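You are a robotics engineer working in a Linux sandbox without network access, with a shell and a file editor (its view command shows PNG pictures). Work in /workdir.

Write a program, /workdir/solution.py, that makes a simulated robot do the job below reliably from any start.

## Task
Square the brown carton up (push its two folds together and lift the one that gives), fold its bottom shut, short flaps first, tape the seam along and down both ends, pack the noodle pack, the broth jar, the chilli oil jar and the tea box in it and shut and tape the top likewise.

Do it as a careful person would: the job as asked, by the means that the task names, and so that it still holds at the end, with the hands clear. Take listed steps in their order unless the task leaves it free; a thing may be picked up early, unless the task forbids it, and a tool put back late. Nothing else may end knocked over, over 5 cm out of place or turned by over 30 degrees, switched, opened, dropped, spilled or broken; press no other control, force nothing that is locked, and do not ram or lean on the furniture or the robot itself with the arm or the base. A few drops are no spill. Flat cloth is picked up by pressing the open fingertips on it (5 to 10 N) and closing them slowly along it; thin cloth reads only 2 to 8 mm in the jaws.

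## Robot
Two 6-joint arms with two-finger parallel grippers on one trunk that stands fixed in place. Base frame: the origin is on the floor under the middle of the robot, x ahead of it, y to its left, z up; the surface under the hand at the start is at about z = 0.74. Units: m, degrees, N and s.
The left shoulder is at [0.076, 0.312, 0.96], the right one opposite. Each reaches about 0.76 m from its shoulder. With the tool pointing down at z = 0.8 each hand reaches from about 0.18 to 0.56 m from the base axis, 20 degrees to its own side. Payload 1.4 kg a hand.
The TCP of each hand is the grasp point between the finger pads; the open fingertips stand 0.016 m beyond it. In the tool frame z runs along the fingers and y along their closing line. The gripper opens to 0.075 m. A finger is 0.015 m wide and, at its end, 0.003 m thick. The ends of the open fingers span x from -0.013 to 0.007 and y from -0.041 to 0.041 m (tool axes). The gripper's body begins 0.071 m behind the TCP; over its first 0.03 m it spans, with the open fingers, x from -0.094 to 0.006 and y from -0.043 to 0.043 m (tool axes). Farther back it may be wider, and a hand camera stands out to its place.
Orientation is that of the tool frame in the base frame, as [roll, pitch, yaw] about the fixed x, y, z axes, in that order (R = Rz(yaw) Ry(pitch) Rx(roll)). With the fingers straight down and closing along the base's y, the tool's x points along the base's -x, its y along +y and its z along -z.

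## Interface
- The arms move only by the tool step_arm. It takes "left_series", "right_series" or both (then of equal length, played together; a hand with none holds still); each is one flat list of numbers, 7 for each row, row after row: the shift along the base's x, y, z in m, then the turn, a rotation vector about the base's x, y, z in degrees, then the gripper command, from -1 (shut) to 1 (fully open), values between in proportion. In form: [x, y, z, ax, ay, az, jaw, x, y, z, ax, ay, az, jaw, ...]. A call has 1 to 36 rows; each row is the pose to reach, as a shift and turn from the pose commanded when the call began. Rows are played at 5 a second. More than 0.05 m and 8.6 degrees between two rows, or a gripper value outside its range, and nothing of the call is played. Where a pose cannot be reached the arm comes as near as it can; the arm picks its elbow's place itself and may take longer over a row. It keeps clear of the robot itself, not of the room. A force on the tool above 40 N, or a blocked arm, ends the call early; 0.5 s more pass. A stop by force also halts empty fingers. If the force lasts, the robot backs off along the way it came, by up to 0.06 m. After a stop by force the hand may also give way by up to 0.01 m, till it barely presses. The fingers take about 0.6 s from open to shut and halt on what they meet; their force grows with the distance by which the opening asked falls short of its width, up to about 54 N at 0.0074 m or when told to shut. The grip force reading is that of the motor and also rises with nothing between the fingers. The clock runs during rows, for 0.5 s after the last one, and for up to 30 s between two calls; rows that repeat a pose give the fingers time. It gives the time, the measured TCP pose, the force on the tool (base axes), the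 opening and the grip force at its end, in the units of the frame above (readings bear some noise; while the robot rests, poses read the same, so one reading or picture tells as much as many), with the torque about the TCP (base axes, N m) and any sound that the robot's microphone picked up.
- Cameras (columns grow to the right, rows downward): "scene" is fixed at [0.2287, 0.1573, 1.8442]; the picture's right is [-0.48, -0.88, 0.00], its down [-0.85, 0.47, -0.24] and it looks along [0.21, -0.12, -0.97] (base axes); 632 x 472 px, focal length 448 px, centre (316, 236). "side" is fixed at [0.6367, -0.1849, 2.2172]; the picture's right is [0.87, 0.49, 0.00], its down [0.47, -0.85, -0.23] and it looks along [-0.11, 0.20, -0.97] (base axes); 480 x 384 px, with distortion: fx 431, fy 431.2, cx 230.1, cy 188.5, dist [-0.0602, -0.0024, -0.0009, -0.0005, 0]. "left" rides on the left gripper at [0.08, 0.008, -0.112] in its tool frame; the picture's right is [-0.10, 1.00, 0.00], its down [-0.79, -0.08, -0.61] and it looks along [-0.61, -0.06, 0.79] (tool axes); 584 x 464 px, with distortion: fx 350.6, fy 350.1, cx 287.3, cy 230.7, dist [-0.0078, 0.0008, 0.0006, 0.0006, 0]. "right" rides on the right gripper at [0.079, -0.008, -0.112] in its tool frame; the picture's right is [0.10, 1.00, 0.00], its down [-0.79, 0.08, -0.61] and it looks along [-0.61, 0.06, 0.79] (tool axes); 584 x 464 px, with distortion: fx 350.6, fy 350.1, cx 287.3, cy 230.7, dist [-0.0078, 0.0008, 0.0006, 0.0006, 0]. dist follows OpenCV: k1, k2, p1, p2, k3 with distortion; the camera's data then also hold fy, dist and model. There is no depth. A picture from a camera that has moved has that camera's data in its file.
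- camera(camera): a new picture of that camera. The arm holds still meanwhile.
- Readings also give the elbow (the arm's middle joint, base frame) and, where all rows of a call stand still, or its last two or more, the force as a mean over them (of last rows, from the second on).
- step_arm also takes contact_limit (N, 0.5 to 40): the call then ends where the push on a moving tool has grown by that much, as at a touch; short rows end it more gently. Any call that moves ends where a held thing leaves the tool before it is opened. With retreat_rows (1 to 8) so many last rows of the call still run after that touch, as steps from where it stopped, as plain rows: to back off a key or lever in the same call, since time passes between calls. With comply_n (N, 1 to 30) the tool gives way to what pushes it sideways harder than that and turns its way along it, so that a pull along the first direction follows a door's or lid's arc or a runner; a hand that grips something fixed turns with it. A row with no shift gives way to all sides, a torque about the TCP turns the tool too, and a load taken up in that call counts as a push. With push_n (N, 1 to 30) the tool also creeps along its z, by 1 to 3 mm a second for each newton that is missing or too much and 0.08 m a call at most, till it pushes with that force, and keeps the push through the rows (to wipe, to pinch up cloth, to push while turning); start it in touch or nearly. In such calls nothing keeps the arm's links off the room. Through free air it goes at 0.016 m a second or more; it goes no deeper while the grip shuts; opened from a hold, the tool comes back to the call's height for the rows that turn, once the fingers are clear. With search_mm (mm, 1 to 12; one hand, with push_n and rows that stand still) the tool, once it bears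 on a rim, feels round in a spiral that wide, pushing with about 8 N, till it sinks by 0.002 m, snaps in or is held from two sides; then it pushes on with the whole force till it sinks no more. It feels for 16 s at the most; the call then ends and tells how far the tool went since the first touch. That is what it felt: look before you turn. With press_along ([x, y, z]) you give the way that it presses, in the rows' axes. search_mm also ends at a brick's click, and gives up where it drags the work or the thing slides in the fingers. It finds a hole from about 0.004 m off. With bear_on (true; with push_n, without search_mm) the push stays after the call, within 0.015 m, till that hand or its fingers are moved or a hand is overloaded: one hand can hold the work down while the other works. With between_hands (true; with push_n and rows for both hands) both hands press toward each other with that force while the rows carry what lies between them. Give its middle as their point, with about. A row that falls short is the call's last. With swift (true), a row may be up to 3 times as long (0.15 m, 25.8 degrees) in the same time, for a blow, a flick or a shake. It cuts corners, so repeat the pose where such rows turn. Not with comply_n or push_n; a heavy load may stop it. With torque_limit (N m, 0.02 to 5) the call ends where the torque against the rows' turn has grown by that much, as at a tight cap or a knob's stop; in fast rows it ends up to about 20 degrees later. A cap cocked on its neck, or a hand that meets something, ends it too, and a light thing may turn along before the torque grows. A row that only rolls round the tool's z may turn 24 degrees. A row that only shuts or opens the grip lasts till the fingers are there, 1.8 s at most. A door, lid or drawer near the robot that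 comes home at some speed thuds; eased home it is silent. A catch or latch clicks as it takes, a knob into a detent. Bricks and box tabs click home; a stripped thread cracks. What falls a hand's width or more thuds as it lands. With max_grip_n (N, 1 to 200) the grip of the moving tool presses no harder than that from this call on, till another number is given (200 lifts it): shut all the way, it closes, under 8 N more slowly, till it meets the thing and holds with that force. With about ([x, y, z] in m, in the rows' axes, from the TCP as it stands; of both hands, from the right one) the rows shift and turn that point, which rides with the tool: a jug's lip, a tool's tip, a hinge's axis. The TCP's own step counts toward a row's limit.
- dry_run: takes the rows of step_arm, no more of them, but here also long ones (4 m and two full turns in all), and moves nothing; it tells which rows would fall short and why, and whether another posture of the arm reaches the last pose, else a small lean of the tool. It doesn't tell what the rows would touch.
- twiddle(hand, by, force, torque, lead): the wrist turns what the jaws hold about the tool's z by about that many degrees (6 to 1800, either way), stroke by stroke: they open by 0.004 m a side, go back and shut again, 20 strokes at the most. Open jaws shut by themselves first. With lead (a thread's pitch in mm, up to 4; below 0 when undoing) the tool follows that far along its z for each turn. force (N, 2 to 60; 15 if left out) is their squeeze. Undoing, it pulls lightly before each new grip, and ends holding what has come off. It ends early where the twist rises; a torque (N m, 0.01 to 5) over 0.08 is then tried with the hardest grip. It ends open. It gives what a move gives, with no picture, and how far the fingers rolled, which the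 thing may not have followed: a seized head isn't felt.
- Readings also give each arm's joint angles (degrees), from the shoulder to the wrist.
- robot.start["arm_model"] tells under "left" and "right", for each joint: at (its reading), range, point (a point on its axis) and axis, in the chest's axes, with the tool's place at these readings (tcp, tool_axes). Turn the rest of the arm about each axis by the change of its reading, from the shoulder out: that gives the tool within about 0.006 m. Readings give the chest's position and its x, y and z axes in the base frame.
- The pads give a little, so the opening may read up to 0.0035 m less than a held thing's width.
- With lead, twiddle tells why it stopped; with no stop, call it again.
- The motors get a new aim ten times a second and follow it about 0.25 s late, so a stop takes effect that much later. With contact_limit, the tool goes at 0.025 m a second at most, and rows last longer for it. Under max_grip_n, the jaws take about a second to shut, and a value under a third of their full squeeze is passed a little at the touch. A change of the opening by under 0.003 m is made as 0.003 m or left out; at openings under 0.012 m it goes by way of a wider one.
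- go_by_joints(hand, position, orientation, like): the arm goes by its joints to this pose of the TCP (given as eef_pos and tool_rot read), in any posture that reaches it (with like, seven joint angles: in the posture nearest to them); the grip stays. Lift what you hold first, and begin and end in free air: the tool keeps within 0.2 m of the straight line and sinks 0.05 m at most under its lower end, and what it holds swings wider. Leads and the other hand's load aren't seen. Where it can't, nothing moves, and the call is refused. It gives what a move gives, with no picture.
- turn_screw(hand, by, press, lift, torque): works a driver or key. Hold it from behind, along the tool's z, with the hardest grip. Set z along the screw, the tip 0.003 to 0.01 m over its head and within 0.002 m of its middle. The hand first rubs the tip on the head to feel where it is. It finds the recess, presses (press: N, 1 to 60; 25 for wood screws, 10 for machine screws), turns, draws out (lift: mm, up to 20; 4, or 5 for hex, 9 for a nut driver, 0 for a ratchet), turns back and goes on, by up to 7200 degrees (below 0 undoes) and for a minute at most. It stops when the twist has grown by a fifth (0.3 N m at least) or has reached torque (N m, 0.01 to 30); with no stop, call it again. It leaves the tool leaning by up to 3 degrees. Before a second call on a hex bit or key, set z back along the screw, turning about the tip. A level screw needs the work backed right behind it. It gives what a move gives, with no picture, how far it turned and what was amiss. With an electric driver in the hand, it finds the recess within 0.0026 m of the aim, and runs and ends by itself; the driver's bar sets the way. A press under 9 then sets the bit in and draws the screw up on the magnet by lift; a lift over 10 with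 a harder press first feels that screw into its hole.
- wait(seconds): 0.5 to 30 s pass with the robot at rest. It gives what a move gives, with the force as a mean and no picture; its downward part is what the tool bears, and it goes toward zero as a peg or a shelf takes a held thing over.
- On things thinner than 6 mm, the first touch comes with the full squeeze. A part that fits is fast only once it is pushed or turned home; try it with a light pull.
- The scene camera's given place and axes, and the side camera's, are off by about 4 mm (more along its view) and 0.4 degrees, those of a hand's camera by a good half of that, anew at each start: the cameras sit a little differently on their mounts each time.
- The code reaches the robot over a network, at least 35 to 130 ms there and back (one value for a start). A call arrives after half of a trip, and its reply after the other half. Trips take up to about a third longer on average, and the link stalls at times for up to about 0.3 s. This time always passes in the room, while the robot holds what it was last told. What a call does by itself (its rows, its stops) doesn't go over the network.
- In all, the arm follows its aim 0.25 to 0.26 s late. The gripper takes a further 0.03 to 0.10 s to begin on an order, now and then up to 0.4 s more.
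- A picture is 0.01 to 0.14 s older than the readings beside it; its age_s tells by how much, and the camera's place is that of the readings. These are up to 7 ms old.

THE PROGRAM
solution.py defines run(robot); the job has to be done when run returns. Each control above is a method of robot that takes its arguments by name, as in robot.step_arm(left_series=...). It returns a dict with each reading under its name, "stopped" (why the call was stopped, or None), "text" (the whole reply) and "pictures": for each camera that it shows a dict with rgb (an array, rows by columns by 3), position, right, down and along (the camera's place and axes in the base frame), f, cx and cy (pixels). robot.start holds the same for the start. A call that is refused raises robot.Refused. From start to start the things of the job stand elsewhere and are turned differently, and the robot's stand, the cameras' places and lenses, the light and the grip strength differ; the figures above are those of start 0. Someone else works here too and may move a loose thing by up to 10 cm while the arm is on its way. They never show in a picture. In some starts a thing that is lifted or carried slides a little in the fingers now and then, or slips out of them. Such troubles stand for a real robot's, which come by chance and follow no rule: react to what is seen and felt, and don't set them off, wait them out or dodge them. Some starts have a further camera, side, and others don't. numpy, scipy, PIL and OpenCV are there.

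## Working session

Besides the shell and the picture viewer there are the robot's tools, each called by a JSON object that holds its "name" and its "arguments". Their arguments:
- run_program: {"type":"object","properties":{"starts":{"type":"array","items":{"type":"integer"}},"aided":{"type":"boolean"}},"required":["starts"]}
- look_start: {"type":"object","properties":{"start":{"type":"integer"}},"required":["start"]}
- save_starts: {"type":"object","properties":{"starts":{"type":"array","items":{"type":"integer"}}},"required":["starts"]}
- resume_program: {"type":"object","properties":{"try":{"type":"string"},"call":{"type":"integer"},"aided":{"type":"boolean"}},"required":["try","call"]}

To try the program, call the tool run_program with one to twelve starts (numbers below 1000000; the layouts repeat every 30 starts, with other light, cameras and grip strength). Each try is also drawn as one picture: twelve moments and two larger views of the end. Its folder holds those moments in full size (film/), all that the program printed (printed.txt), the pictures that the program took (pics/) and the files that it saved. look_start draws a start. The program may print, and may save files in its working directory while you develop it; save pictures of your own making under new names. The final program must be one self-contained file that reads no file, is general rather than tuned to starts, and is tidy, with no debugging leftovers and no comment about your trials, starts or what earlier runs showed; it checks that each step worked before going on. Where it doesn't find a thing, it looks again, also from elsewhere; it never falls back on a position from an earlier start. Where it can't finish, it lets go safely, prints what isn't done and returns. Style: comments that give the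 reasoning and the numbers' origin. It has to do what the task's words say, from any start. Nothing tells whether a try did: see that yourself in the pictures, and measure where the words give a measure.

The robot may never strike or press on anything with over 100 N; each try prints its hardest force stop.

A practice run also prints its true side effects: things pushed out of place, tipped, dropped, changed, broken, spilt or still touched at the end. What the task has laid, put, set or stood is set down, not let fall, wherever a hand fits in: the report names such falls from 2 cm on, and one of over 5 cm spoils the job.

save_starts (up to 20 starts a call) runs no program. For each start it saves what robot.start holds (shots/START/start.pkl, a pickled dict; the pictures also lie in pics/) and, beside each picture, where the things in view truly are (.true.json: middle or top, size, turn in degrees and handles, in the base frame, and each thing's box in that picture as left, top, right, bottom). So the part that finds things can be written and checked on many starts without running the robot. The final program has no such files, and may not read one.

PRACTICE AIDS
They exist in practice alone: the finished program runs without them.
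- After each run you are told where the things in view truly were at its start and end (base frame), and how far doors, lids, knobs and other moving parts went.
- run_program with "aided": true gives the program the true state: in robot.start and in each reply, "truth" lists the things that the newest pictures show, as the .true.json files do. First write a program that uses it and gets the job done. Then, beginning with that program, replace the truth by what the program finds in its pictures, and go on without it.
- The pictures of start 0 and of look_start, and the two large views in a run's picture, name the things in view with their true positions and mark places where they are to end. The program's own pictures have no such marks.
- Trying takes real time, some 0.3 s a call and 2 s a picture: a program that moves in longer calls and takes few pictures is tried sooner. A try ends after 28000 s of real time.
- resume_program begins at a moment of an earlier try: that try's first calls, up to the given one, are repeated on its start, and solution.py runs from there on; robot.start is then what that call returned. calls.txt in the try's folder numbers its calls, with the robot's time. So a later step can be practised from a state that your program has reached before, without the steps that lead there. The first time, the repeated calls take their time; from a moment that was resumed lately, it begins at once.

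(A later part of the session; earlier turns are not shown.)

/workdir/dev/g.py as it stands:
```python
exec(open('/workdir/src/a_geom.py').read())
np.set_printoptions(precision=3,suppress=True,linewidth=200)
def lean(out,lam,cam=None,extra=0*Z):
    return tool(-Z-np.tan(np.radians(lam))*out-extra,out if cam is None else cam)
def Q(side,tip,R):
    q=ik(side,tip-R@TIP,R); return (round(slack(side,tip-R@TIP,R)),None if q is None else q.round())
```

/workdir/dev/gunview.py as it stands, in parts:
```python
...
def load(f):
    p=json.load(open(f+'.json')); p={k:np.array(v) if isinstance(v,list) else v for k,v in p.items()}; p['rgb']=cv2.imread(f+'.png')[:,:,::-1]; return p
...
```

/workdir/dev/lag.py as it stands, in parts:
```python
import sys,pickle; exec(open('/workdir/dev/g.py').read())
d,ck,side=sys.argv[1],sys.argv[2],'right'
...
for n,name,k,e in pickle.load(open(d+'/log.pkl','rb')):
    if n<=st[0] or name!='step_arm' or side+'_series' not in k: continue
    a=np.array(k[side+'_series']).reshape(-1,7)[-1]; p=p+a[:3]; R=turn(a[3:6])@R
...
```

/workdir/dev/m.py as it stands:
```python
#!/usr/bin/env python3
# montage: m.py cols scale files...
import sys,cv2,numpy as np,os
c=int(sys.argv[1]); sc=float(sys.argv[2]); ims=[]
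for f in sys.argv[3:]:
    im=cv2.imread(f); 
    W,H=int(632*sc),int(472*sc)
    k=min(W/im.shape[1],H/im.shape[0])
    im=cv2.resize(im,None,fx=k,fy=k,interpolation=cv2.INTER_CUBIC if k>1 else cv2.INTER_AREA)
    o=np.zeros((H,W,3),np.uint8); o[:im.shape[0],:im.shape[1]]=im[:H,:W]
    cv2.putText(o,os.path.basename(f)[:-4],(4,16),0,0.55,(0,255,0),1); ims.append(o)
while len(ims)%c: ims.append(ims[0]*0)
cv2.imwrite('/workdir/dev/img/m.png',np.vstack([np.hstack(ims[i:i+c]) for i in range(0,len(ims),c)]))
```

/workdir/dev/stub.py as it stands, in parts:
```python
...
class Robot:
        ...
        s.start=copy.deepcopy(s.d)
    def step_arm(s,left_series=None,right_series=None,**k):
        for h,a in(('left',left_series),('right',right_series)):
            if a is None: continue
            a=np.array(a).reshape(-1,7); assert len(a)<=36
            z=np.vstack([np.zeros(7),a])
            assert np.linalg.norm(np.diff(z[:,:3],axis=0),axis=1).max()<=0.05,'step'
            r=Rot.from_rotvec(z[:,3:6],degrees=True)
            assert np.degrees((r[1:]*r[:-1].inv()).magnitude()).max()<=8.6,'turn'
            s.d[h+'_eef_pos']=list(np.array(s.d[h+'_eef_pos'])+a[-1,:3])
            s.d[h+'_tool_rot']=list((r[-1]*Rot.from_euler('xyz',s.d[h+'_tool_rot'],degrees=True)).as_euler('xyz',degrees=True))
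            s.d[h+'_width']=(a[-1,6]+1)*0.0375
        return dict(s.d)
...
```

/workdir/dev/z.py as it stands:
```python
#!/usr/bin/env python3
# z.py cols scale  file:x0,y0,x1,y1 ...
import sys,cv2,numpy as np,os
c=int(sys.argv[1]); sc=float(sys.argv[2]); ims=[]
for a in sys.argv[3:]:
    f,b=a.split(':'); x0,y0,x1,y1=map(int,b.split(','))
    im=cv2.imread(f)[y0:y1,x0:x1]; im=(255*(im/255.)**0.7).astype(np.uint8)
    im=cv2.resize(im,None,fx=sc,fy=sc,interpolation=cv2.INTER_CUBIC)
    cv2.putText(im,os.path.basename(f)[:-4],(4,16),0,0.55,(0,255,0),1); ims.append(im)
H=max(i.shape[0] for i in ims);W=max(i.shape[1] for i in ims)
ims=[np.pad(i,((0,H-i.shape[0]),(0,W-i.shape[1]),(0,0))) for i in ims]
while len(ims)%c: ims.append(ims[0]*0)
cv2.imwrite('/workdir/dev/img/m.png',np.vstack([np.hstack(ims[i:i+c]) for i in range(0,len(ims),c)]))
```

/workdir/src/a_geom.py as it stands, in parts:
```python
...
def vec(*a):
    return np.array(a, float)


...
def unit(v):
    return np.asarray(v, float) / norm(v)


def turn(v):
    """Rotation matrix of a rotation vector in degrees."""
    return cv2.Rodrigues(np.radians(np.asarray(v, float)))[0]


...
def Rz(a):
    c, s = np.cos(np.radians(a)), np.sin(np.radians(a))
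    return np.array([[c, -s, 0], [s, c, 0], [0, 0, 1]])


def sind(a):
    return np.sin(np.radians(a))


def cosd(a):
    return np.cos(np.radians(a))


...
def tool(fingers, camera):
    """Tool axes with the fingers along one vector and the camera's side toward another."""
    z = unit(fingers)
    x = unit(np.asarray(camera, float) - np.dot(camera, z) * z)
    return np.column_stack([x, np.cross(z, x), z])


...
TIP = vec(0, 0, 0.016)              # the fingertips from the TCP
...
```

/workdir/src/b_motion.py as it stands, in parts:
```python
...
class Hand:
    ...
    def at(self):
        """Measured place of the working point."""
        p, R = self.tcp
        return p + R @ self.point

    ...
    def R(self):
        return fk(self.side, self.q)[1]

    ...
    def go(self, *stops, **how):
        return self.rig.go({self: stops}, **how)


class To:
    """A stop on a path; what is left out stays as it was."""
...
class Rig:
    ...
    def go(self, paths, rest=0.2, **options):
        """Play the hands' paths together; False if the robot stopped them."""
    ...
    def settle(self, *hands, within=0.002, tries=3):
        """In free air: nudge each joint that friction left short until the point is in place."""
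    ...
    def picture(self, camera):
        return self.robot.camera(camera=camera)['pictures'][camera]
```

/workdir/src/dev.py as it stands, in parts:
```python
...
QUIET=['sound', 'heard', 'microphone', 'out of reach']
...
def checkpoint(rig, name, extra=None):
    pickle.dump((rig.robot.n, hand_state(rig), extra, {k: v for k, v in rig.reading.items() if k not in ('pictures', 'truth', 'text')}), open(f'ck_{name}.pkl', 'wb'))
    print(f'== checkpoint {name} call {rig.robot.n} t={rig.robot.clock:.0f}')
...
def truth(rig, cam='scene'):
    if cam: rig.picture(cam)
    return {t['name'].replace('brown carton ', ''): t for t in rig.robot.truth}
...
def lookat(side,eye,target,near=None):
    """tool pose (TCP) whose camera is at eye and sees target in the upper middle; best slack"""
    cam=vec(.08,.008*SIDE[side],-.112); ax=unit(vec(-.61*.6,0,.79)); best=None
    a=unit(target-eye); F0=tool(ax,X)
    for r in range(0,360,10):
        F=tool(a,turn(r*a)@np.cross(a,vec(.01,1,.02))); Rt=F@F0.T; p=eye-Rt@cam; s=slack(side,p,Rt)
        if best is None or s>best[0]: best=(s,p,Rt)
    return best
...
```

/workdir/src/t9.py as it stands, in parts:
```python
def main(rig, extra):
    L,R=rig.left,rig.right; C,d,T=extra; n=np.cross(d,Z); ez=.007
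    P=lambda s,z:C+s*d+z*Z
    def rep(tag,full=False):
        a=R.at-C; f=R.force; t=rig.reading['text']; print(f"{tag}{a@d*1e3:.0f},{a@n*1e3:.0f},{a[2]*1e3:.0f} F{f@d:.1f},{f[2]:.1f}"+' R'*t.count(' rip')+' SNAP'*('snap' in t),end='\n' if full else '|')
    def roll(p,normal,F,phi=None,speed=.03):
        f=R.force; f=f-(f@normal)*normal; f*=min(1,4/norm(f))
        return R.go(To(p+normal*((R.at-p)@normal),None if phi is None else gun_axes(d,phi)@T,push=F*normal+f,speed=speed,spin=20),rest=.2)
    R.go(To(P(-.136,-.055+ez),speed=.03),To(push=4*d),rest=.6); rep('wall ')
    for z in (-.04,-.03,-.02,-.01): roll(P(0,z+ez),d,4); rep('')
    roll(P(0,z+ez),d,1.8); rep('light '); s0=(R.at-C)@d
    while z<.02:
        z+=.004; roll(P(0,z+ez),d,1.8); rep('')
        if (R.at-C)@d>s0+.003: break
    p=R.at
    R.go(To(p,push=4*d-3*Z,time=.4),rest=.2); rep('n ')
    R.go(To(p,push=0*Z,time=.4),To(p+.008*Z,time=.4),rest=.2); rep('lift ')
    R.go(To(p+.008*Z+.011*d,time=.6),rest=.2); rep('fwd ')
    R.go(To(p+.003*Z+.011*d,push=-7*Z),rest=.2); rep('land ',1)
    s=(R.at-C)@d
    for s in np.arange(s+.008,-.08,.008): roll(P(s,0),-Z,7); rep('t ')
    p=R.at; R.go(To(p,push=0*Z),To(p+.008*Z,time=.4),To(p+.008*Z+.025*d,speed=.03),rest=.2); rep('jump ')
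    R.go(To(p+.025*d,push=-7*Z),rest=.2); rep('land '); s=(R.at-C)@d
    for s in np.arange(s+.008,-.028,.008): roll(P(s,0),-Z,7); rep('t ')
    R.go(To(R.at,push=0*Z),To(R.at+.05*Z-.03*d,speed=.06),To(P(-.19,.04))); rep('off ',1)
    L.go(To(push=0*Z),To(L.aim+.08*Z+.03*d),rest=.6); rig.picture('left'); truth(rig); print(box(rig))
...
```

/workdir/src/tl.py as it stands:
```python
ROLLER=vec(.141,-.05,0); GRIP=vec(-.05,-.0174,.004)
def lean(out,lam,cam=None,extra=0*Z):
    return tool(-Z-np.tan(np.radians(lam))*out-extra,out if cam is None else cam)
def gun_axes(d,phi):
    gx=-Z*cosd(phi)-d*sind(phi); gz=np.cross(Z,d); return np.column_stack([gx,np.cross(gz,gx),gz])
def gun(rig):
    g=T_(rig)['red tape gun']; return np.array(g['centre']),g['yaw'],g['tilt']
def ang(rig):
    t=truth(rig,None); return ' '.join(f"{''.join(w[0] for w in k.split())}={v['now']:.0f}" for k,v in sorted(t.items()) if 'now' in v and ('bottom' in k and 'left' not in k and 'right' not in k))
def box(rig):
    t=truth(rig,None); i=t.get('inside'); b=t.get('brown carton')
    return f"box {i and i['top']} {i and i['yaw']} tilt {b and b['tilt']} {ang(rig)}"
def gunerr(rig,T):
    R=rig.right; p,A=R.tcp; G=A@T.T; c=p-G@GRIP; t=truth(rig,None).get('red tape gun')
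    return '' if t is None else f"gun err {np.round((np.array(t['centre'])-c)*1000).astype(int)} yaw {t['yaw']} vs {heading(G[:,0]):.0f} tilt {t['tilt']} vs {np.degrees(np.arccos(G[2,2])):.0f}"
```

{"name": "resume_program", "arguments": {"try": "runs/037_start0", "call": 170, "aided": true}}

```text
start 0: the program ran to its end; ended at 410 s after 36 calls; force stops 0; side effects: kit gun is still touched; picture: runs/040_start0/film.png
truly, at the start (base frame, m): brown carton middle [0.494, 0.032, 0.742], turned -79.0 degrees; noodle pack middle [0.526, 0.315, 0.761], turned 98.0 degrees; brown carton inside top [0.455, 0.024, 0.813], turned -79.0 degrees; broth jar middle [0.611, -0.252, 0.773], turned -84.0 degrees; chilli oil jar middle [0.682, -0.185, 0.769], turned -12.0 degrees; tea box middle [0.739, 0.296, 0.77], turned -172.0 degrees; red tape gun middle [0.588, -0.437, 0.769], turned -8.0 degrees; brown carton right bottom flap middle [0.453, -0.16, 0.744], turned to -0.0 degrees (shut 90.0, open 0.0); brown carton back bottom flap middle [0.441, -0.121, 0.751], turned to 0.0 degrees (shut 90.0, open 0.0)
truly, at the end (base frame, m): brown carton middle [0.43, -0.105, 0.856], turned -40.0 degrees; noodle pack middle [0.526, 0.315, 0.761], turned 98.0 degrees; brown carton inside top [0.476, -0.05, 0.896], turned -40.0 degrees; broth jar middle [0.611, -0.252, 0.773], turned -84.0 degrees; chilli oil jar middle [0.682, -0.185, 0.769], turned -12.0 degrees; tea box middle [0.739, 0.296, 0.77], turned -172.0 degrees; red tape gun middle [0.669, -0.185, 1.084], turned -114.0 degrees; brown carton left bottom flap middle [0.419, -0.005, 0.896], turned to 94.2 degrees (shut 90.0, open 0.0); brown carton front bottom flap middle [0.449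, -0.083, 0.923], turned to 53.4 degrees (shut 90.0, open 0.0); brown carton back bottom flap middle [0.509, -0.021, 0.924], turned to 53.2 degrees (shut 90.0, open 0.0); brown carton left wall middle [0.393, 0.019, 0.856], turned to 87.2 degrees (shut 90.0, open 0.0); brown carton right bottom flap middle [0.538, -0.1, 0.897], turned to 92.4 degrees (shut 90.0, open 0.0); brown carton left top flap middle [0.393, 0.02, 0.779], turned to -0.3 degrees (shut 90.0, open 0.0); brown carton right wall middle [0.565, -0.123, 0.856], turned to 87.2 degrees (shut 90.0, open 0.0); brown carton right top flap middle [0.563, -0.122, 0.779], turned to 3.4 degrees (shut 90.0, open 0.0); carton leaflet middle [0.837, -0.116, 0.873], turned -86.0 degrees
truly, parts that move: brown carton right bottom flap turns from 90 (shut) to 0 (open) degrees: -0 at the start, -0 to 92.4 on the way, 92.4 at the end; brown carton back bottom flap turns from 90 (shut) to 0 (open) degrees: 0 at the start, 0 to 89.2 on the way, 53.2 at the end; brown carton left bottom flap turns from 90 (shut) to 0 (open) degrees: 94.1 at the start, 94.1 to 97 on the way, 94.2 at the end; brown carton front bottom flap turns from 90 (shut) to 0 (open) degrees: 90.5 at the start, 53.4 to 90.6 on the way, 53.4 at the end; brown carton left wall turns from 90 (shut) to 0 (open) degrees: 87.3 at the start, 87.2 to 87.7 on the way, 87.2 at the end; brown carton back wall turns from 90 (shut) to 0 (open) degrees: 92.7 at the start, 92.3 to 92.8 on the way, 92.8 at the end; brown carton left top flap turns from 90 (shut) to 0 (open) degrees: -0.3 at the start, -0.3 to -0.3 on the way, -0.3 at the end; brown carton right wall turns from 90 (shut) to 0 (open) degrees: 87.3 at the start, 87.2 to 87.7 on the way, 87.2 at the end
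wall -138,-0,-48 F4.7,0.5|-138,-1,-35 F3.8,0.8|-137,-1,-24 F3.9,0.8|-138,1,-13 F3.9,1.0|-138,2,-3 F3.6,1.3 R|light -140,2,-0 F1.8,1.1|-136,7,10 F1.2,-0.0|n -131,6,11 F4.1,-3.0 R|lift -135,8,20 F-0.2,-0.4|fwd -129,8,19 F1.5,0.7|land -139,-10,-14 F-0.2,-3.8
t -139,-21,-42 F0.2,-3.9|t -138,-17,-74 F2.3,-1.1|t -134,-25,-107 F5.1,-0.9 SNAP|t -118,-29,-144 F5.5,-1.3|t -120,-8,-148 F4.5,-7.1|t -122,-2,-146 F5.9,-5.4|t -123,-2,-146 F7.4,-3.6|jump -129,-3,-139 F3.5,3.0|land -125,-7,-148 F2.2,-5.6|t -125,-4,-149 F2.3,-7.6|t -124,-2,-148 F3.5,-6.7|t -122,-1,-147 F4.8,-6.1|t -122,-1,-147 F6.6,-4.5|t -123,-1,-147 F7.2,-4.2|t -123,-4,-146 F8.0,-3.8|t -123,-6,-146 F9.2,-3.4|t -123,-9,-146 F9.8,-3.2|t -122,-12,-145 F10.3,-3.6|t -117,-15,-145 F9.7,-4.5|t -119,-15,-144 F10.9,-2.8|t -116,-17,-144 F11.7,-2.4|off -193,5,48 F-2.3,-1.3
box [0.476, -0.05, 0.896] -40.0 tilt 90 bbf=53 fbf=53
slack 202r:10
```

```bash
cd /workdir && python3 - <<'EOF'
s=open('src/t9.py').read()
s=s.replace("p+.008*Z+.011*d,time=.6","p+.009*Z+.017*d,time=.6").replace("To(p+.003*Z+.011*d,push=-7*Z)","To(p+.003*Z+.017*d,push=-7*Z+1.5*d)")
s=s.replace("    s=(R.at-C)@d\n    for s in np.arange(s+.008,-.08,.008)","    s=(R.at-C)@d\n    if R.at[2]<C[2]: return\n    for s in np.arange(s+.008,-.08,.008)")
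s=s.replace("push=4*d),rest=.6","push=5.5*d),rest=.6").replace("roll(P(0,z+ez),d,4)","roll(P(0,z+ez),d,5.5)")
open('src/t9.py','w').write(s)
EOF
./mk tl.py,t9.py 037 hold && python3 dev/stub.py | tail -1
```

```text
resume 037_start0 170
slack 
```

{"name": "resume_program", "arguments": {"try": "runs/037_start0", "call": 170, "aided": true}}

```text
start 0: the program ran to its end; ended at 389 s after 22 calls; force stops 0; side effects: kit gun is still touched; picture: runs/041_start0/film.png
truly, at the start (base frame, m): brown carton middle [0.494, 0.032, 0.742], turned -79.0 degrees; noodle pack middle [0.526, 0.315, 0.761], turned 98.0 degrees; brown carton inside top [0.455, 0.024, 0.813], turned -79.0 degrees; broth jar middle [0.611, -0.252, 0.773], turned -84.0 degrees; chilli oil jar middle [0.682, -0.185, 0.769], turned -12.0 degrees; tea box middle [0.739, 0.296, 0.77], turned -172.0 degrees; red tape gun middle [0.588, -0.437, 0.769], turned -8.0 degrees; brown carton right bottom flap middle [0.453, -0.16, 0.744], turned to -0.0 degrees (shut 90.0, open 0.0); brown carton back bottom flap middle [0.441, -0.121, 0.751], turned to 0.0 degrees (shut 90.0, open 0.0)
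truly, at the end (base frame, m): brown carton middle [0.443, -0.109, 0.856], turned -35.0 degrees; noodle pack middle [0.526, 0.315, 0.761], turned 98.0 degrees; brown carton inside top [0.484, -0.05, 0.896], turned -35.0 degrees; broth jar middle [0.611, -0.252, 0.773], turned -84.0 degrees; chilli oil jar middle [0.682, -0.185, 0.769], turned -12.0 degrees; tea box middle [0.739, 0.296, 0.77], turned -172.0 degrees; red tape gun middle [0.672, -0.192, 1.084], turned -131.0 degrees; brown carton left bottom flap middle [0.423, -0.01, 0.896], turned to 94.2 degrees (shut 90.0, open 0.0); brown carton back bottom flap middle [0.51, -0.023, 0.909], turned to 78.7 degrees (shut 90.0, open 0.0); brown carton front bottom flap middle [0.463, -0.08, 0.909], turned to 79.0 degrees (shut 90.0, open 0.0); brown carton left wall middle [0.395, 0.012, 0.856], turned to 87.3 degrees (shut 90.0, open 0.0); brown carton back wall middle [0.53, 0.005, 0.856], turned to 92.7 degrees (shut 90.0, open 0.0); brown carton right bottom flap middle [0.55, -0.094, 0.897], turned to 92.5 degrees (shut 90.0, open 0.0); brown carton right wall middle [0.579, -0.115, 0.856], turned to 87.3 degrees (shut 90.0, open 0.0); brown carton right top flap middle [0.578, -0.115, 0.779], turned to 0.6 degrees (shut 90.0, open 0.0); carton leaflet middle [0.837, -0.116, 0.873], turned -86.0 degrees
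truly, parts that move: brown carton right bottom flap turns from 90 (shut) to 0 (open) degrees: -0 at the start, -0 to 92.9 on the way, 92.5 at the end; brown carton back bottom flap turns from 90 (shut) to 0 (open) degrees: 0 at the start, 0 to 90.4 on the way, 78.7 at the end; brown carton left bottom flap turns from 90 (shut) to 0 (open) degrees: 94.1 at the start, 94.1 to 100.6 on the way, 94.2 at the end; brown carton front bottom flap turns from 90 (shut) to 0 (open) degrees: 90.5 at the start, 79 to 90.7 on the way, 79 at the end; brown carton left wall turns from 90 (shut) to 0 (open) degrees: 87.3 at the start, 87.3 to 87.3 on the way, 87.3 at the end; brown carton back wall turns from 90 (shut) to 0 (open) degrees: 92.7 at the start, 92.7 to 92.7 on the way, 92.7 at the end; brown carton left top flap turns from 90 (shut) to 0 (open) degrees: -0.3 at the start, -0.3 to -0.3 on the way, -0.3 at the end; brown carton right wall turns from 90 (shut) to 0 (open) degrees: 87.3 at the start, 87.3 to 87.3 on the way, 87.3 at the end
wall -136,0,-49 F5.8,0.5|-135,-1,-35 F6.4,1.3|-135,-3,-25 F5.6,1.2|-135,-4,-17 F5.4,1.4|-135,-3,-4 F5.3,1.2|light -138,-2,-3 F2.0,0.9|-135,2,9 F1.1,-0.7|-135,4,9 F1.6,-0.9|n -132,4,7 F4.0,-2.6 R|lift -137,5,16 F-0.4,0.2|fwd -125,7,20 F0.9,0.4|land -108,6,15 F0.9,-7.5
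t -89,-2,14 F0.8,-7.3 R|t -87,-3,15 F2.0,-7.1|t -66,-6,14 F1.3,-8.1|jump -40,-7,19 F0.7,1.0|land -39,-7,16 F-0.0,-7.8|t -37,-5,16 F1.0,-7.9|off -196,-2,40 F1.4,0.3 SNAP
box [0.484, -0.05, 0.896] -35.0 tilt 90 bbf=79 fbf=79
slack 188r:10
```

```bash
cd /workdir && ls runs/041_start0/*.jpg runs/040_start0/*.jpg; python3 dev/m.py 3 .95 runs/041_start0/*left.jpg runs/040_start0/*left.jpg runs/041_start0/*scene.jpg
```

```text
runs/040_start0/c0205_left.jpg
runs/040_start0/c0206_scene.jpg
runs/041_start0/c0191_left.jpg
runs/041_start0/c0192_scene.jpg
```

View /workdir/dev/img/m.png

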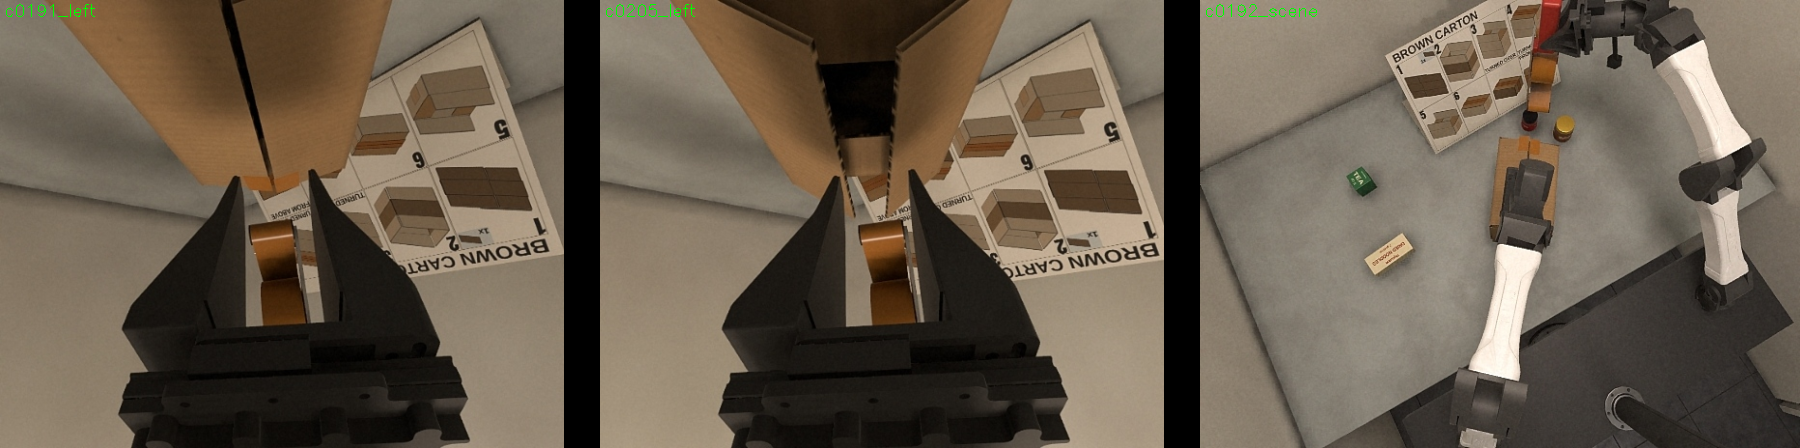

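```bash
cd /workdir && python3 - <<'EOF'
import pickle; exec(open('/workdir/dev/g.py').read())
first=True
for run,lo,hi in (('035',168,186),('037',171,203),('041',171,189)):
    print(run); o=[]
    for n,name,k,e in pickle.load(open(f'runs/{run}_start0/log.pkl','rb')):
        if name!='step_arm' or 'right_series' not in k or not lo<=n<=hi: continue
        g=[t for t in e.get('truth',[]) if 'gun' in t['name']]
        if g and first: print(g[0]); first=False
        Rm=Rotation.from_euler('xyz',e['right_tool_rot'],degrees=True).as_matrix(); T=tool(vec(sind(15),0,-cosd(15)),X); G=Rm@T.T
        d=Rz(145)@X; nn=np.cross(d,Z)
        o.append(f"{n} tilt {g and g[0]['tilt']} read {np.degrees(np.arccos(G[2,2])):.0f} yaw {np.degrees(np.arcsin(G[:,2]@d)):.0f} phi {np.degrees(np.arctan2(-G[:,0]@d,-G[2,0])):.0f} "+'R'*('rip' in e['text'].replace('grip',''))+'S'*('snap' in e['text']))
    print(' | '.join(o))
EOF
cat dev/gunview.py | head -30; ls dev/img
```

```text
035
{'name': 'red tape gun', 'centre': [0.526, -0.104, 0.985], 'size': [0.307, 0.125, 0.058], 'yaw': -174.0, 'tilt': 88, 'foot_top_z': [0.828, 1.142], 'handles': [[0.517, -0.093, 1.079]]}
168 tilt 88 read 90 yaw 2 phi 0  | 169 tilt 88 read 90 yaw 1 phi 0 R | 170 tilt 88 read 90 yaw 2 phi 0 R | 171 tilt 89 read 91 yaw 1 phi 1  | 172 tilt 90 read 93 yaw 0 phi 0  | 173 tilt 90 read 92 yaw -3 phi -5  | 174 tilt 87 read 89 yaw -1 phi -4  | 175 tilt 87 read 89 yaw 1 phi -3  | 176 tilt 88 read 90 yaw 3 phi -0  | 179 tilt 89 read 91 yaw 1 phi 12 RS | 180 tilt 88 read 90 yaw 1 phi 24 R | 181 tilt 88 read 90 yaw 2 phi 38 R | 182 tilt 88 read 89 yaw 3 phi 51  | 183 tilt 88 read 89 yaw 3 phi 63  | 185 tilt 89 read 90 yaw 2 phi 62 RS | 186 tilt 89 read 90 yaw 2 phi 62 
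037
171 tilt 88 read 90 yaw 1 phi 3  | 172 tilt 88 read 90 yaw 1 phi 3  | 173 tilt 88 read 90 yaw 1 phi 3  | 174 tilt 88 read 90 yaw 0 phi 3 R | 175 tilt 88 read 90 yaw 0 phi 3  | 176 tilt 88 read 90 yaw 0 phi 3  | 177 tilt 87 read 89 yaw 1 phi 2  | 178 tilt 88 read 89 yaw 2 phi 3  | 179 tilt 88 read 90 yaw 1 phi 2  | 180 tilt 88 read 90 yaw 0 phi 2  | 181 tilt 88 read 90 yaw -0 phi 1  | 184 tilt 89 read 91 yaw -1 phi 10 RS | 185 tilt 89 read 91 yaw -1 phi 17 R | 186 tilt 89 read 91 yaw -0 phi 25 R | 187 tilt 89 read 91 yaw -0 phi 32 R | 188 tilt 89 read 91 yaw -1 phi 38 R | 189 tilt 90 read 91 yaw -2 phi 45 R | 190 tilt 89 read 91 yaw -0 phi 52  | 191 tilt 89 read 90 yaw 1 phi 61 R | 192 tilt 88 read 89 yaw 3 phi 63  | 194 tilt 88 read 89 yaw 2 phi 63  | 195 tilt 88 read 89 yaw 1 phi 63  | 196 tilt 84 read 86 yaw -1 phi 57 R | 197 tilt 86 read 87 yaw 3 phi 64  | 198 tilt 88 read 89 yaw 3 phi 64  | 199 tilt 89 read 90 yaw 1 phi 63 R | 200 tilt 89 read 90 yaw -0 phi 63  | 201 tilt 89 read 90 yaw -1 phi 63 R | 202 tilt 88 read 89 yaw -1 phi 63 
041
171 tilt 88 read 90 yaw 0 phi 3  | 172 tilt 88 read 90 yaw 0 phi 2  | 173 tilt 88 read 89 yaw 1 phi 2  | 174 tilt 88 read 89 yaw 1 phi 2  | 175 tilt 88 read 90 yaw 1 phi 2  | 176 tilt 88 read 90 yaw 1 phi 3  | 177 tilt 89 read 91 yaw -0 phi 3  | 178 tilt 89 read 91 yaw -0 phi 3  | 179 tilt 88 read 90 yaw 1 phi 2 R | 180 tilt 88 read 90 yaw 1 phi 3  | 181 tilt 89 read 90 yaw 1 phi 4  | 182 tilt 89 read 90 yaw 0 phi 1  | 183 tilt 88 read 90 yaw -0 phi 1 R | 184 tilt 88 read 90 yaw 0 phi 1  | 185 tilt 88 read 89 yaw -0 phi -1  | 186 tilt 87 read 89 yaw 0 phi 2  | 187 tilt 88 read 90 yaw 1 phi 3  | 188 tilt 88 read 90 yaw 1 phi 3  | 189 tilt 88 read 90 yaw 1 phi 3 S
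import sys,json,pickle,numpy as np,cv2
sys.path.insert(0,'dev'); from lay import *
def load(f):
    p=json.load(open(f+'.json')); p={k:np.array(v) if isinstance(v,list) else v for k,v in p.items()}; p['rgb']=cv2.imread(f+'.png')[:,:,::-1]; return p
def gv(p,g,z,res=0.0005):
    a=np.radians(g['yaw']); u=np.array([np.cos(a),np.sin(a),0]); v=np.array([-np.sin(a),np.cos(a),0])
    B,A=np.meshgrid(np.arange(0.09,-0.09,-res),np.arange(-0.18,0.18,res),indexing='ij')
    P=np.array(g['centre'])*[1,1,0]+A[...,None]*u+B[...,None]*v+[0,0,z]
    uv=proj(p,P).astype(np.float32)
    im=cv2.remap(p['rgb'][:,:,::-1].copy(),uv[...,0],uv[...,1],cv2.INTER_CUBIC)
    im=(255*(im/255.)**0.7).astype(np.uint8)
    for x in np.arange(-0.15,0.16,0.05): cv2.line(im,(int((x+.18)/res),0),(int((x+.18)/res),8),(0,255,0),1)
    f=lambda x,y:(int((x+.18)/res),int((.09-y)/res))
    cv2.rectangle(im,f(-.1535,.0625),f(.1535,-.0625),(255,0,255),1)
    h=np.array(g['handles'][0])-g['centre']; cv2.circle(im,f(h@u,h@v),3,(0,255,0),1)
    return im
if __name__=='__main__':
    ims=[]
    for s,c,z in ((0,'scene',.798),(17,'scene',.798),(25,'scene',.798),(1,'scene',.743),(16,'scene',.743),(23,'scene',.743)):
        d=pickle.load(open(f'shots/{s}/start.pkl','rb')); ims.append(gv(d['pictures'][c],truth(s)['red tape gun'],z))
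    cv2.imwrite('dev/img/m.png',np.hstack([np.vstack(ims[:3]),np.vstack(ims[3:])]))
    H=[]
    for s in range(30):
        g=truth(s).get('red tape gun')
        if g: a=np.radians(g['yaw']); h=np.array(g['handles'][0])-g['centre']; H.append([h[0]*np.cos(a)+h[1]*np.sin(a),-h[0]*np.sin(a)+h[1]*np.cos(a)])
    print(np.mean(H,0),np.std(H,0))
a.png
lay0.png
lay1.png
m.png
m2.png
mont.png
z.png
```

```bash
cd /workdir && ls runs/01[5-7]_start0/*.jpg runs/033_start0/*.jpg | tr '\n' ' '; python3 dev/z.py 3 4 runs/041_start0/c0191_left.jpg:220,190,360,350 runs/038_start0/c0219_left.jpg:160,270,320,400 start0/pics/000_side.png:0,0,1,1 2>/dev/null; python3 - <<'EOF'
import cv2,numpy as np,glob
a=cv2.imread('/workdir/runs/041_start0/c0191_left.jpg')[200:350,230:350]
b=cv2.imread('/workdir/runs/038_start0/c0219_left.jpg')[260:410,170:300]
g=lambda im:cv2.resize((255*(im/255.)**.6).astype(np.uint8),None,fx=4,fy=4,interpolation=cv2.INTER_CUBIC)
c=cv2.resize(cv2.imread(glob.glob('/workdir/runs/033_start0/c014*_right.jpg')[0]),None,fx=600/464,fy=600/464)
cv2.imwrite('/workdir/dev/img/m.png',np.hstack([g(a),g(b),(255*(c[:600]/255.)**.6).astype(np.uint8)]))
EOF
```

```text
runs/015_start0/c0001_scene.jpg runs/015_start0/c0014_scene.jpg runs/015_start0/c0017_right.jpg runs/015_start0/c0027_scene.jpg runs/017_start0/c0030_scene.jpg runs/017_start0/c0031_left.jpg runs/017_start0/c0033_left.jpg runs/017_start0/c0038_left.jpg runs/017_start0/c0039_scene.jpg runs/017_start0/c0043_left.jpg runs/017_start0/c0046_left.jpg runs/017_start0/c0048_left.jpg runs/017_start0/c0050_left.jpg runs/017_start0/c0051_scene.jpg runs/033_start0/c0134_scene.jpg runs/033_start0/c0146_right.jpg runs/033_start0/c0159_scene.jpg runs/033_start0/c0164_left.jpg runs/033_start0/c0165_right.jpg runs/033_start0/c0166_scene.jpg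 
```

View /workdir/dev/img/m.png

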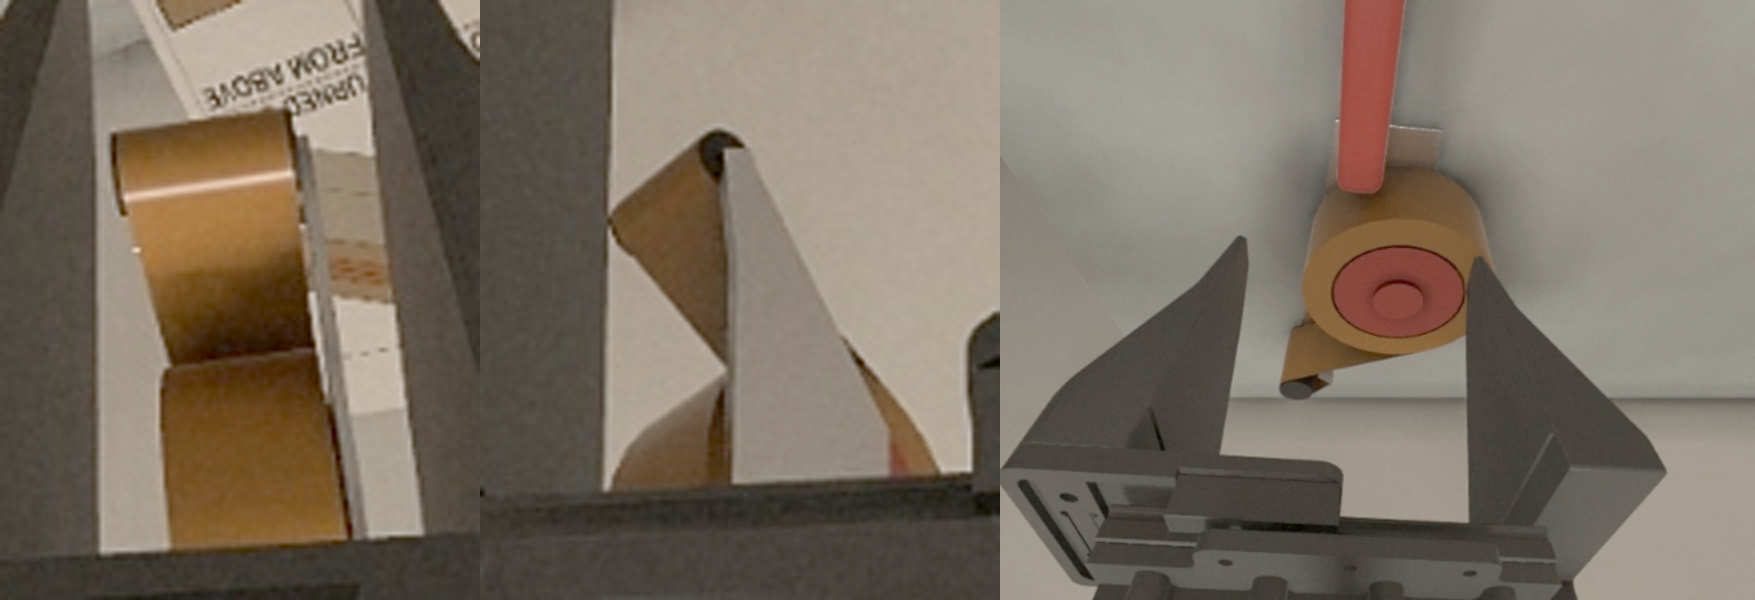

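```bash
cd /workdir && cat > src/t10.py <<'EOF'
def main(rig, extra):
    L,R=rig.left,rig.right; C,d,T=extra; C=vec(.493,-.054,.902); d=Rz(148)@X; n=np.cross(d,Z)
    P=lambda s,z:C+s*d+z*Z
    def rep(tag='',full=False):
        a=R.at-C; f=R.force; t=rig.reading['text']; print(f"{tag}{a@d*1e3:.0f},{a@n*1e3:.0f},{a[2]*1e3:.0f} F{f[2]:.1f}"+' R'*t.count(' rip')+' SNAP'*('snap' in t),end='\n' if full else '|')
    R.go(To(P(.137,.05),gun_axes(d,55)@T),To(P(0,.06),gun_axes(d,30)@T))
    for phi,F,tilt,v in ((3,8,0,.03),(15,8,0,.03),(3,8,4,.03),(3,8,0,.01),(25,4,0,.03),(25,8,-4,.03),(25,8,0,.08)):
        G=turn(tilt*d)@gun_axes(d,phi)@T; z=.0145+phi*.00013
        R.go(To(P(-.095,.03),G)); R.go(To(P(-.095,z),speed=.04),To(push=-F*Z),rest=.2); rep(f'phi{phi} F{F} t{tilt} v{v}: ')
        for s in (-.07,-.045,-.02): R.go(To(P(s,z),push=-F*Z+d,speed=v),rest=0); rep()
        g=truth(rig,None).get('red tape gun'); R.go(To(push=0*Z),To(P(s,.12)),rest=0); rep(f"tilt {g and g['tilt']} ",1)
QUIET[:]=['out of reach']
EOF
./mk tl.py,t10.py 037 cut && python3 dev/stub.py | tail -1
```

```text
resume 037_start0 209
slack 
```

{"name": "resume_program", "arguments": {"try": "runs/037_start0", "call": 209, "aided": true}}

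```text
start 0: the program ran to its end; ended at 493 s after 43 calls; force stops 0; side effects: kit carton back bottom is still touched; kit gun is still touched; picture: runs/042_start0/film.png
truly, at the start (base frame, m): brown carton middle [0.494, 0.032, 0.742], turned -79.0 degrees; noodle pack middle [0.526, 0.315, 0.761], turned 98.0 degrees; brown carton inside top [0.455, 0.024, 0.813], turned -79.0 degrees; broth jar middle [0.611, -0.252, 0.773], turned -84.0 degrees; chilli oil jar middle [0.682, -0.185, 0.769], turned -12.0 degrees; tea box middle [0.739, 0.296, 0.77], turned -172.0 degrees; red tape gun middle [0.588, -0.437, 0.769], turned -8.0 degrees; brown carton right bottom flap middle [0.453, -0.16, 0.744], turned to -0.0 degrees (shut 90.0, open 0.0); brown carton back bottom flap middle [0.441, -0.121, 0.751], turned to 0.0 degrees (shut 90.0, open 0.0)
truly, at the end (base frame, m): noodle pack middle [0.526, 0.315, 0.761], turned 98.0 degrees; brown carton inside top [0.493, -0.054, 0.896], turned -32.0 degrees; broth jar middle [0.611, -0.252, 0.773], turned -84.0 degrees; chilli oil jar middle [0.682, -0.185, 0.769], turned -12.0 degrees; tea box middle [0.739, 0.296, 0.77], turned -172.0 degrees; brown carton back bottom flap middle [0.517, -0.027, 0.902], turned to 90.4 degrees (shut 90.0, open 0.0); brown carton back wall middle [0.536, 0.003, 0.856], turned to 92.6 degrees (shut 90.0, open 0.0); red tape gun middle [0.494, -0.058, 1.166], turned -33.0 degrees; brown carton left bottom flap middle [0.43, -0.016, 0.896], turned to 94.1 degrees (shut 90.0, open 0.0); brown carton front bottom flap middle [0.474, -0.085, 0.902], turned to 90.4 degrees (shut 90.0, open 0.0); brown carton right bottom flap middle [0.561, -0.095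, 0.896], turned to 92.9 degrees (shut 90.0, open 0.0); brown carton left wall middle [0.401, 0.004, 0.856], turned to 87.4 degrees (shut 90.0, open 0.0); brown carton back top flap middle [0.536, 0.003, 0.775], turned to 1.0 degrees (shut 90.0, open 0.0); brown carton right wall middle [0.59, -0.115, 0.856], turned to 87.4 degrees (shut 90.0, open 0.0); brown carton left top flap middle [0.401, 0.004, 0.779], turned to -0.3 degrees (shut 90.0, open 0.0); brown carton right top flap middle [0.59, -0.115, 0.779], turned to 0.6 degrees (shut 90.0, open 0.0)
truly, parts that move: brown carton right bottom flap turns from 90 (shut) to 0 (open) degrees: -0 at the start, -0 to 92.9 on the way, 92.9 at the end; brown carton back bottom flap turns from 90 (shut) to 0 (open) degrees: 0 at the start, 0 to 90.5 on the way, 90.4 at the end; brown carton back wall turns from 90 (shut) to 0 (open) degrees: 92.6 at the start, 92.6 to 92.6 on the way, 92.6 at the end; brown carton left bottom flap turns from 90 (shut) to 0 (open) degrees: 94.1 at the start, 94.1 to 94.1 on the way, 94.1 at the end; brown carton front bottom flap turns from 90 (shut) to 0 (open) degrees: 90.4 at the start, 90.4 to 90.5 on the way, 90.4 at the end; brown carton left wall turns from 90 (shut) to 0 (open) degrees: 87.4 at the start, 87.4 to 87.4 on the way, 87.4 at the end; brown carton back top flap turns from 90 (shut) to 0 (open) degrees: 1.1 at the start, 1 to 1.1 on the way, 1 at the end; brown carton right wall turns from 90 (shut) to 0 (open) degrees: 87.4 at the start, 87.4 to 87.4 on the way, 87.4 at the end
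phi3 F8 t0 v0.03: -94,-3,14 F-8.7 R|-64,1,15 F-8.0 R|-38,-0,15 F-8.3 R|-14,-1,15 F-8.6 R|tilt 89 -25,10,133 F-1.2 SNAP
phi15 F8 t0 v0.03: -97,-1,18 F-8.2 R|-69,3,19 F-7.9 R|-41,1,19 F-8.8 R|-17,1,19 F-9.1 R|tilt 89 -25,8,127 F-0.2 SNAP
phi3 F8 t4 v0.03: -95,-1,15 F-8.4 R|-66,2,15 F-7.7 R|-39,-0,16 F-8.3 R|-14,-0,16 F-8.4 R|tilt 84 -22,6,124 F0.0 SNAP
phi3 F8 t0 v0.01: -94,2,15 F-8.0 R|-67,2,15 F-7.5 R|-40,0,15 F-7.9 R R|-15,-0,15 F-8.4 R|tilt 88 -24,9,133 F-1.3 SNAP
phi25 F4 t0 v0.03: -97,3,23 F-4.0 R|-67,5,23 F-4.7 R|-42,5,23 F-4.6 R|-15,5,24 F-5.0 R|tilt 89 -25,13,136 F-0.5 SNAP
phi25 F8 t-4 v0.03: -96,3,21 F-8.1 R|-69,2,22 F-8.9 R|-43,2,22 F-9.3 R|-18,4,23 F-8.4 R|tilt 93 -24,8,133 F-0.7 SNAP
phi25 F8 t0 v0.08: -94,4,20 F-7.9 R|-65,3,21 F-9.0 R|-41,3,21 F-9.4 R|-17,2,21 F-9.3|tilt 89 -24,9,128 F0.1 SNAP
slack
```

```bash
cd /workdir && python3 - <<'EOF'
import pickle; exec(open('/workdir/dev/g.py').read())
for run,lo,hi in (('035',167,186),('037',170,193),('041',171,189),('036',173,178)):
    print(run); o=[]
    for n,name,k,e in pickle.load(open(f'runs/{run}_start0/log.pkl','rb')):
        if name!='step_arm' or not lo<=n<=hi: continue
        t={x['name'].replace('brown carton ',''):x for x in e.get('truth',[])}
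        f=lambda k:t.get(k,{}).get('now','-')
        g=t.get('red tape gun'); s=''
        if g and 'inside' in t:
            i=t['inside']; d=-Rz(i['yaw'])@X; nn=np.cross(d,Z); c=np.array(g['centre']); h=np.array(g['handles'][0])
            a=unit(c-h); a-= (a@nn)*nn*0; ph=np.degrees(np.arctan2(-a@d,-a[2]))+np.degrees(np.arctan2(.0174,.0934))*-1
            r=c+gun_axes(d,ph)@vec(.141,-.05,0) if 0 else c
            gx=-Z*cosd(ph)-d*sind(ph); gy=np.cross(np.cross(Z,d),gx); r=c+.141*gx-.05*gy-np.array(i['top'])-.006*Z
            s=f'ph{ph:.0f} s{r@d*1e3:.0f} l{r@nn*1e3:.0f} z{r[2]*1e3:.0f}'
        o.append(f"{n} {f('back bottom flap')},{f('front bottom flap')} {s} "+'R'*(' rip' in e['text'])+'S'*('snap' in e['text']))
    print(' | '.join(o))
EOF
```

```text
035
168 89.1,90.5 ph-2 s-129 l-12 z-56  | 169 89.1,90.5 ph-3 s-129 l-10 z-36 R | 170 89.1,90.5 ph-3 s-128 l-10 z-15 R | 171 89.1,90.5 ph-3 s-127 l-8 z-6  | 172 89.2,90.5 ph-2 s-125 l-5 z10  | 173 89.4,90.5 ph-8 s-89 l-6 z15  | 174 89.4,90.5 ph-7 s-62 l-9 z14  | 175 89.4,90.6 ph-6 s-61 l-11 z14  | 176 89.8,90.6 ph-3 s-58 l-13 z14  | 178 90.4,90.5 ph-4 s-55 l-12 z14  | 179 90.4,90.4 ph10 s-23 l-5 z15 RS | 180 90.4,90.4 ph23 s4 l-7 z15 R | 181 90.4,90.4 ph37 s25 l-7 z14 R | 182 90.4,90.4 ph51 s47 l-6 z14  | 183 90.4,90.4 ph63 s73 l-9 z13  | 185 90.4,90.4 ph62 s88 l-6 z14 RS | 186 90.4,90.4 ph62 s90 l-5 z14 
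037
171 88.8,90.5 ph1 s-127 l-11 z-51  | 172 88.8,90.5 ph1 s-128 l-12 z-37  | 173 88.8,90.5 ph1 s-128 l-12 z-30  | 174 88.8,90.5 ph1 s-128 l-8 z-14 R | 175 88.8,90.5 ph1 s-128 l-8 z-4  | 176 88.8,90.5 ph-1 s-101 l-10 z19  | 177 89.2,90.6 ph-1 s-99 l-12 z14  | 178 89.2,90.7 ph-0 s-98 l-14 z14  | 179 90.4,90.7 ph-1 s-76 l-11 z14  | 180 90.4,90.7 ph-2 s-60 l-10 z15  | 181 90.4,90.7 ph-2 s-43 l-10 z14  | 183 90.4,90.6 ph-2 s-42 l-9 z14  | 184 90.4,90.3 ph7 s-24 l-6 z14 RS | 185 90.4,90.3 ph15 s-10 l-5 z14 R | 186 90.4,90.2 ph22 s4 l-7 z15 R | 187 90.4,90.2 ph29 s21 l-8 z14 R | 188 90.4,90.3 ph37 s38 l-7 z14 R | 189 90.4,90.3 ph44 s58 l0 z14 R | 190 90.4,90.3 ph52 s73 l-5 z14  | 191 90.4,90.3 ph60 s79 l-8 z13 R | 192 90.4,90.4 ph63 s87 l-12 z14 
041
171 88.8,90.5 ph-0 s-130 l-9 z-53  | 172 88.8,90.5 ph-0 s-130 l-9 z-40  | 173 88.8,90.5 ph-1 s-128 l-11 z-29  | 174 88.8,90.5 ph-1 s-128 l-12 z-20  | 175 88.8,90.5 ph-1 s-127 l-11 z-8  | 176 88.8,90.5 ph-1 s-128 l-11 z-7  | 177 88.8,90.5 ph-0 s-125 l-8 z6  | 178 88.8,90.5 ph0 s-126 l-7 z5  | 179 88.8,90.5 ph-0 s-125 l-5 z5 R | 180 88.8,90.5 ph-0 s-125 l-4 z13  | 181 89.0,90.5 ph1 s-116 l-3 z15  | 182 90.4,90.5 ph-2 s-97 l-2 z15  | 183 90.4,90.5 ph-3 s-77 l-9 z14 R | 184 90.4,90.6 ph-2 s-76 l-9 z14  | 185 89.5,90.7 ph-4 s-55 l-12 z14  | 186 89.3,90.7 ph-1 s-28 l-14 z15  | 187 89.3,90.7 ph-1 s-27 l-15 z14  | 188 89.4,90.7 ph-0 s-27 l-14 z14  | 189 89.3,90.7 ph-1 s-181 l-9 z38 S
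036
173 53.2,53.1 ph11 s-124 l3 z-43 R | 174 53.2,53.1 ph4 s-124 l8 z-41  | 175 53.2,53.1 ph4 s-125 l10 z-27 R | 176 53.2,53.1 ph4 s-124 l10 z-20  | 177 53.2,53.1 ph4 s-123 l11 z-6 R | 178 55.7,53.1 ph3 s-114 l11 z21 
```

```bash
cd /workdir
cat > src/t11.py <<'EOF'
def main(rig, extra):
    L,R=rig.left,rig.right; C,d,T=extra; n=np.cross(d,Z); ez=.007; C0=C; C=C+.013*n
    P=lambda s,z:C+s*d+z*Z
    def rep(tag='',full=False):
        a=R.at-C; f=R.force; t=rig.reading['text']; print(f"{tag}{a@d*1e3:.0f},{a@n*1e3:.0f},{a[2]*1e3:.0f} F{f@d:.1f},{f[2]:.1f}"+' R'*t.count(' rip')+' SNAP'*('snap' in t),end='\n' if full else '|')
    rip=lambda:' rip' in rig.reading['text']
    R.go(To(P(-.15,-.048))); rig.settle(R); rig.picture('left')
    for F in (1,2,3,4,5):
        R.go(To(P(-.141+.0014*F,-.048),push=F*d,speed=.03),rest=.6); rep('wall ')
        if rip(): break
    F+=.5; s0=(R.at-C)@d
    for z in (-.028,-.008): R.go(To(P(s0,z),push=F*d,speed=.03),rest=0); rep()
    s0=(R.at-C)@d
    while z<.025:
        z+=.005; R.go(To(P(s0,z),speed=.03),rest=0); rep()
        if (R.at-C)@d>s0+.003: break
    p=R.at; p-=n*((p-C)@n)
    R.go(To(p,push=4*d-3*Z,time=.4),rest=.2); rep('n ')
    R.go(To(p,push=0*Z,time=.4),To(p+.009*Z-.002*d,time=.4),To(p+.009*Z+.014*d,time=.6),To(p+.004*Z+.014*d,push=-6*Z+d),rest=.2); rep('land ',1)
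    if R.at[2]<C[2]: return
    s=(R.at-C)@d; z=.0145
    R.go(To(P(s+.012,z),speed=.03),rest=0); rep('t ')
    p=R.aim; R.go(To(p,push=0*Z),To(p+.008*Z,time=.4),To(p+.008*Z+.028*d,speed=.03),To(p+.028*d,push=-7*Z),rest=.2); rep('jump ')
    rig.picture('left')
    B=C0+.05*n; RL=lean(n,40,d,.7*d)
    L.go(To(push=0*Z),To(L.aim+.03*Z,speed=.05),To(B+.03*Z,RL,jaw=-1),To(B+.002*Z,speed=.04),To(push=-18*Z),rest=.2); print(box(rig))
    for s in np.arange(-.03,.1,.03):
        phi=np.interp(s,(-.06,.09),(3,62)); R.go(To(P(s,z+phi*.00013),gun_axes(d,phi)@T,speed=.04),rest=0); rep('t ')
    rep('',1); checkpoint(rig,'top',(C,d,T))
    z0=R.at[2]-C[2]
    while s<.15:
        s+=.006; R.go(To(P(s,z0),push=-5*Z,speed=.03),rest=0); rep('e ')
        if R.at[2]-C[2]<z0-.005: break
    s1=.125; R.go(To(R.at,push=0*Z,time=.4),To(P(s1+.006,z0-.022)),To(P(s1-.008,z0-.022),push=-5*d),rest=.2); rep('under ',1)
    s1=(R.at-C)@d
    for z in (-.045,-.07): R.go(To(P(s1,z0+z),speed=.03),rest=0); rep('d ')
    for phi in (50,44,38,32):
        R.go(To(R=gun_axes(d,phi)@T,spin=20),rest=.2); rep(f'phi{phi} ')
        if 'snap' in rig.reading['text']: break
    R.go(To(push=0*Z),To(R.at+.03*d,speed=.03),To(R.at+.03*d+.1*Z),To(vec(.42,-.3,.97),gun_axes(Rz(-20)@d,50)@T)); rep('off',1)
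    L.go(To(push=0*Z),To(L.aim+.05*Z+.03*d))
    s,p,Rt=lookat('left',vec(.40,.06,1.14),C-.03*d); L.go(To(p+Rt@TIP,Rt,jaw=1,by_joints=True)); rig.picture('left'); rig.picture('scene'); print(box(rig))
    checkpoint(rig,'cut',(C0,d,T))
QUIET[:]=['out of reach']
EOF
./mk tl.py,t11.py 037 hold && python3 dev/stub.py | tail -1
```

```text
resume 037_start0 170
slack 
```

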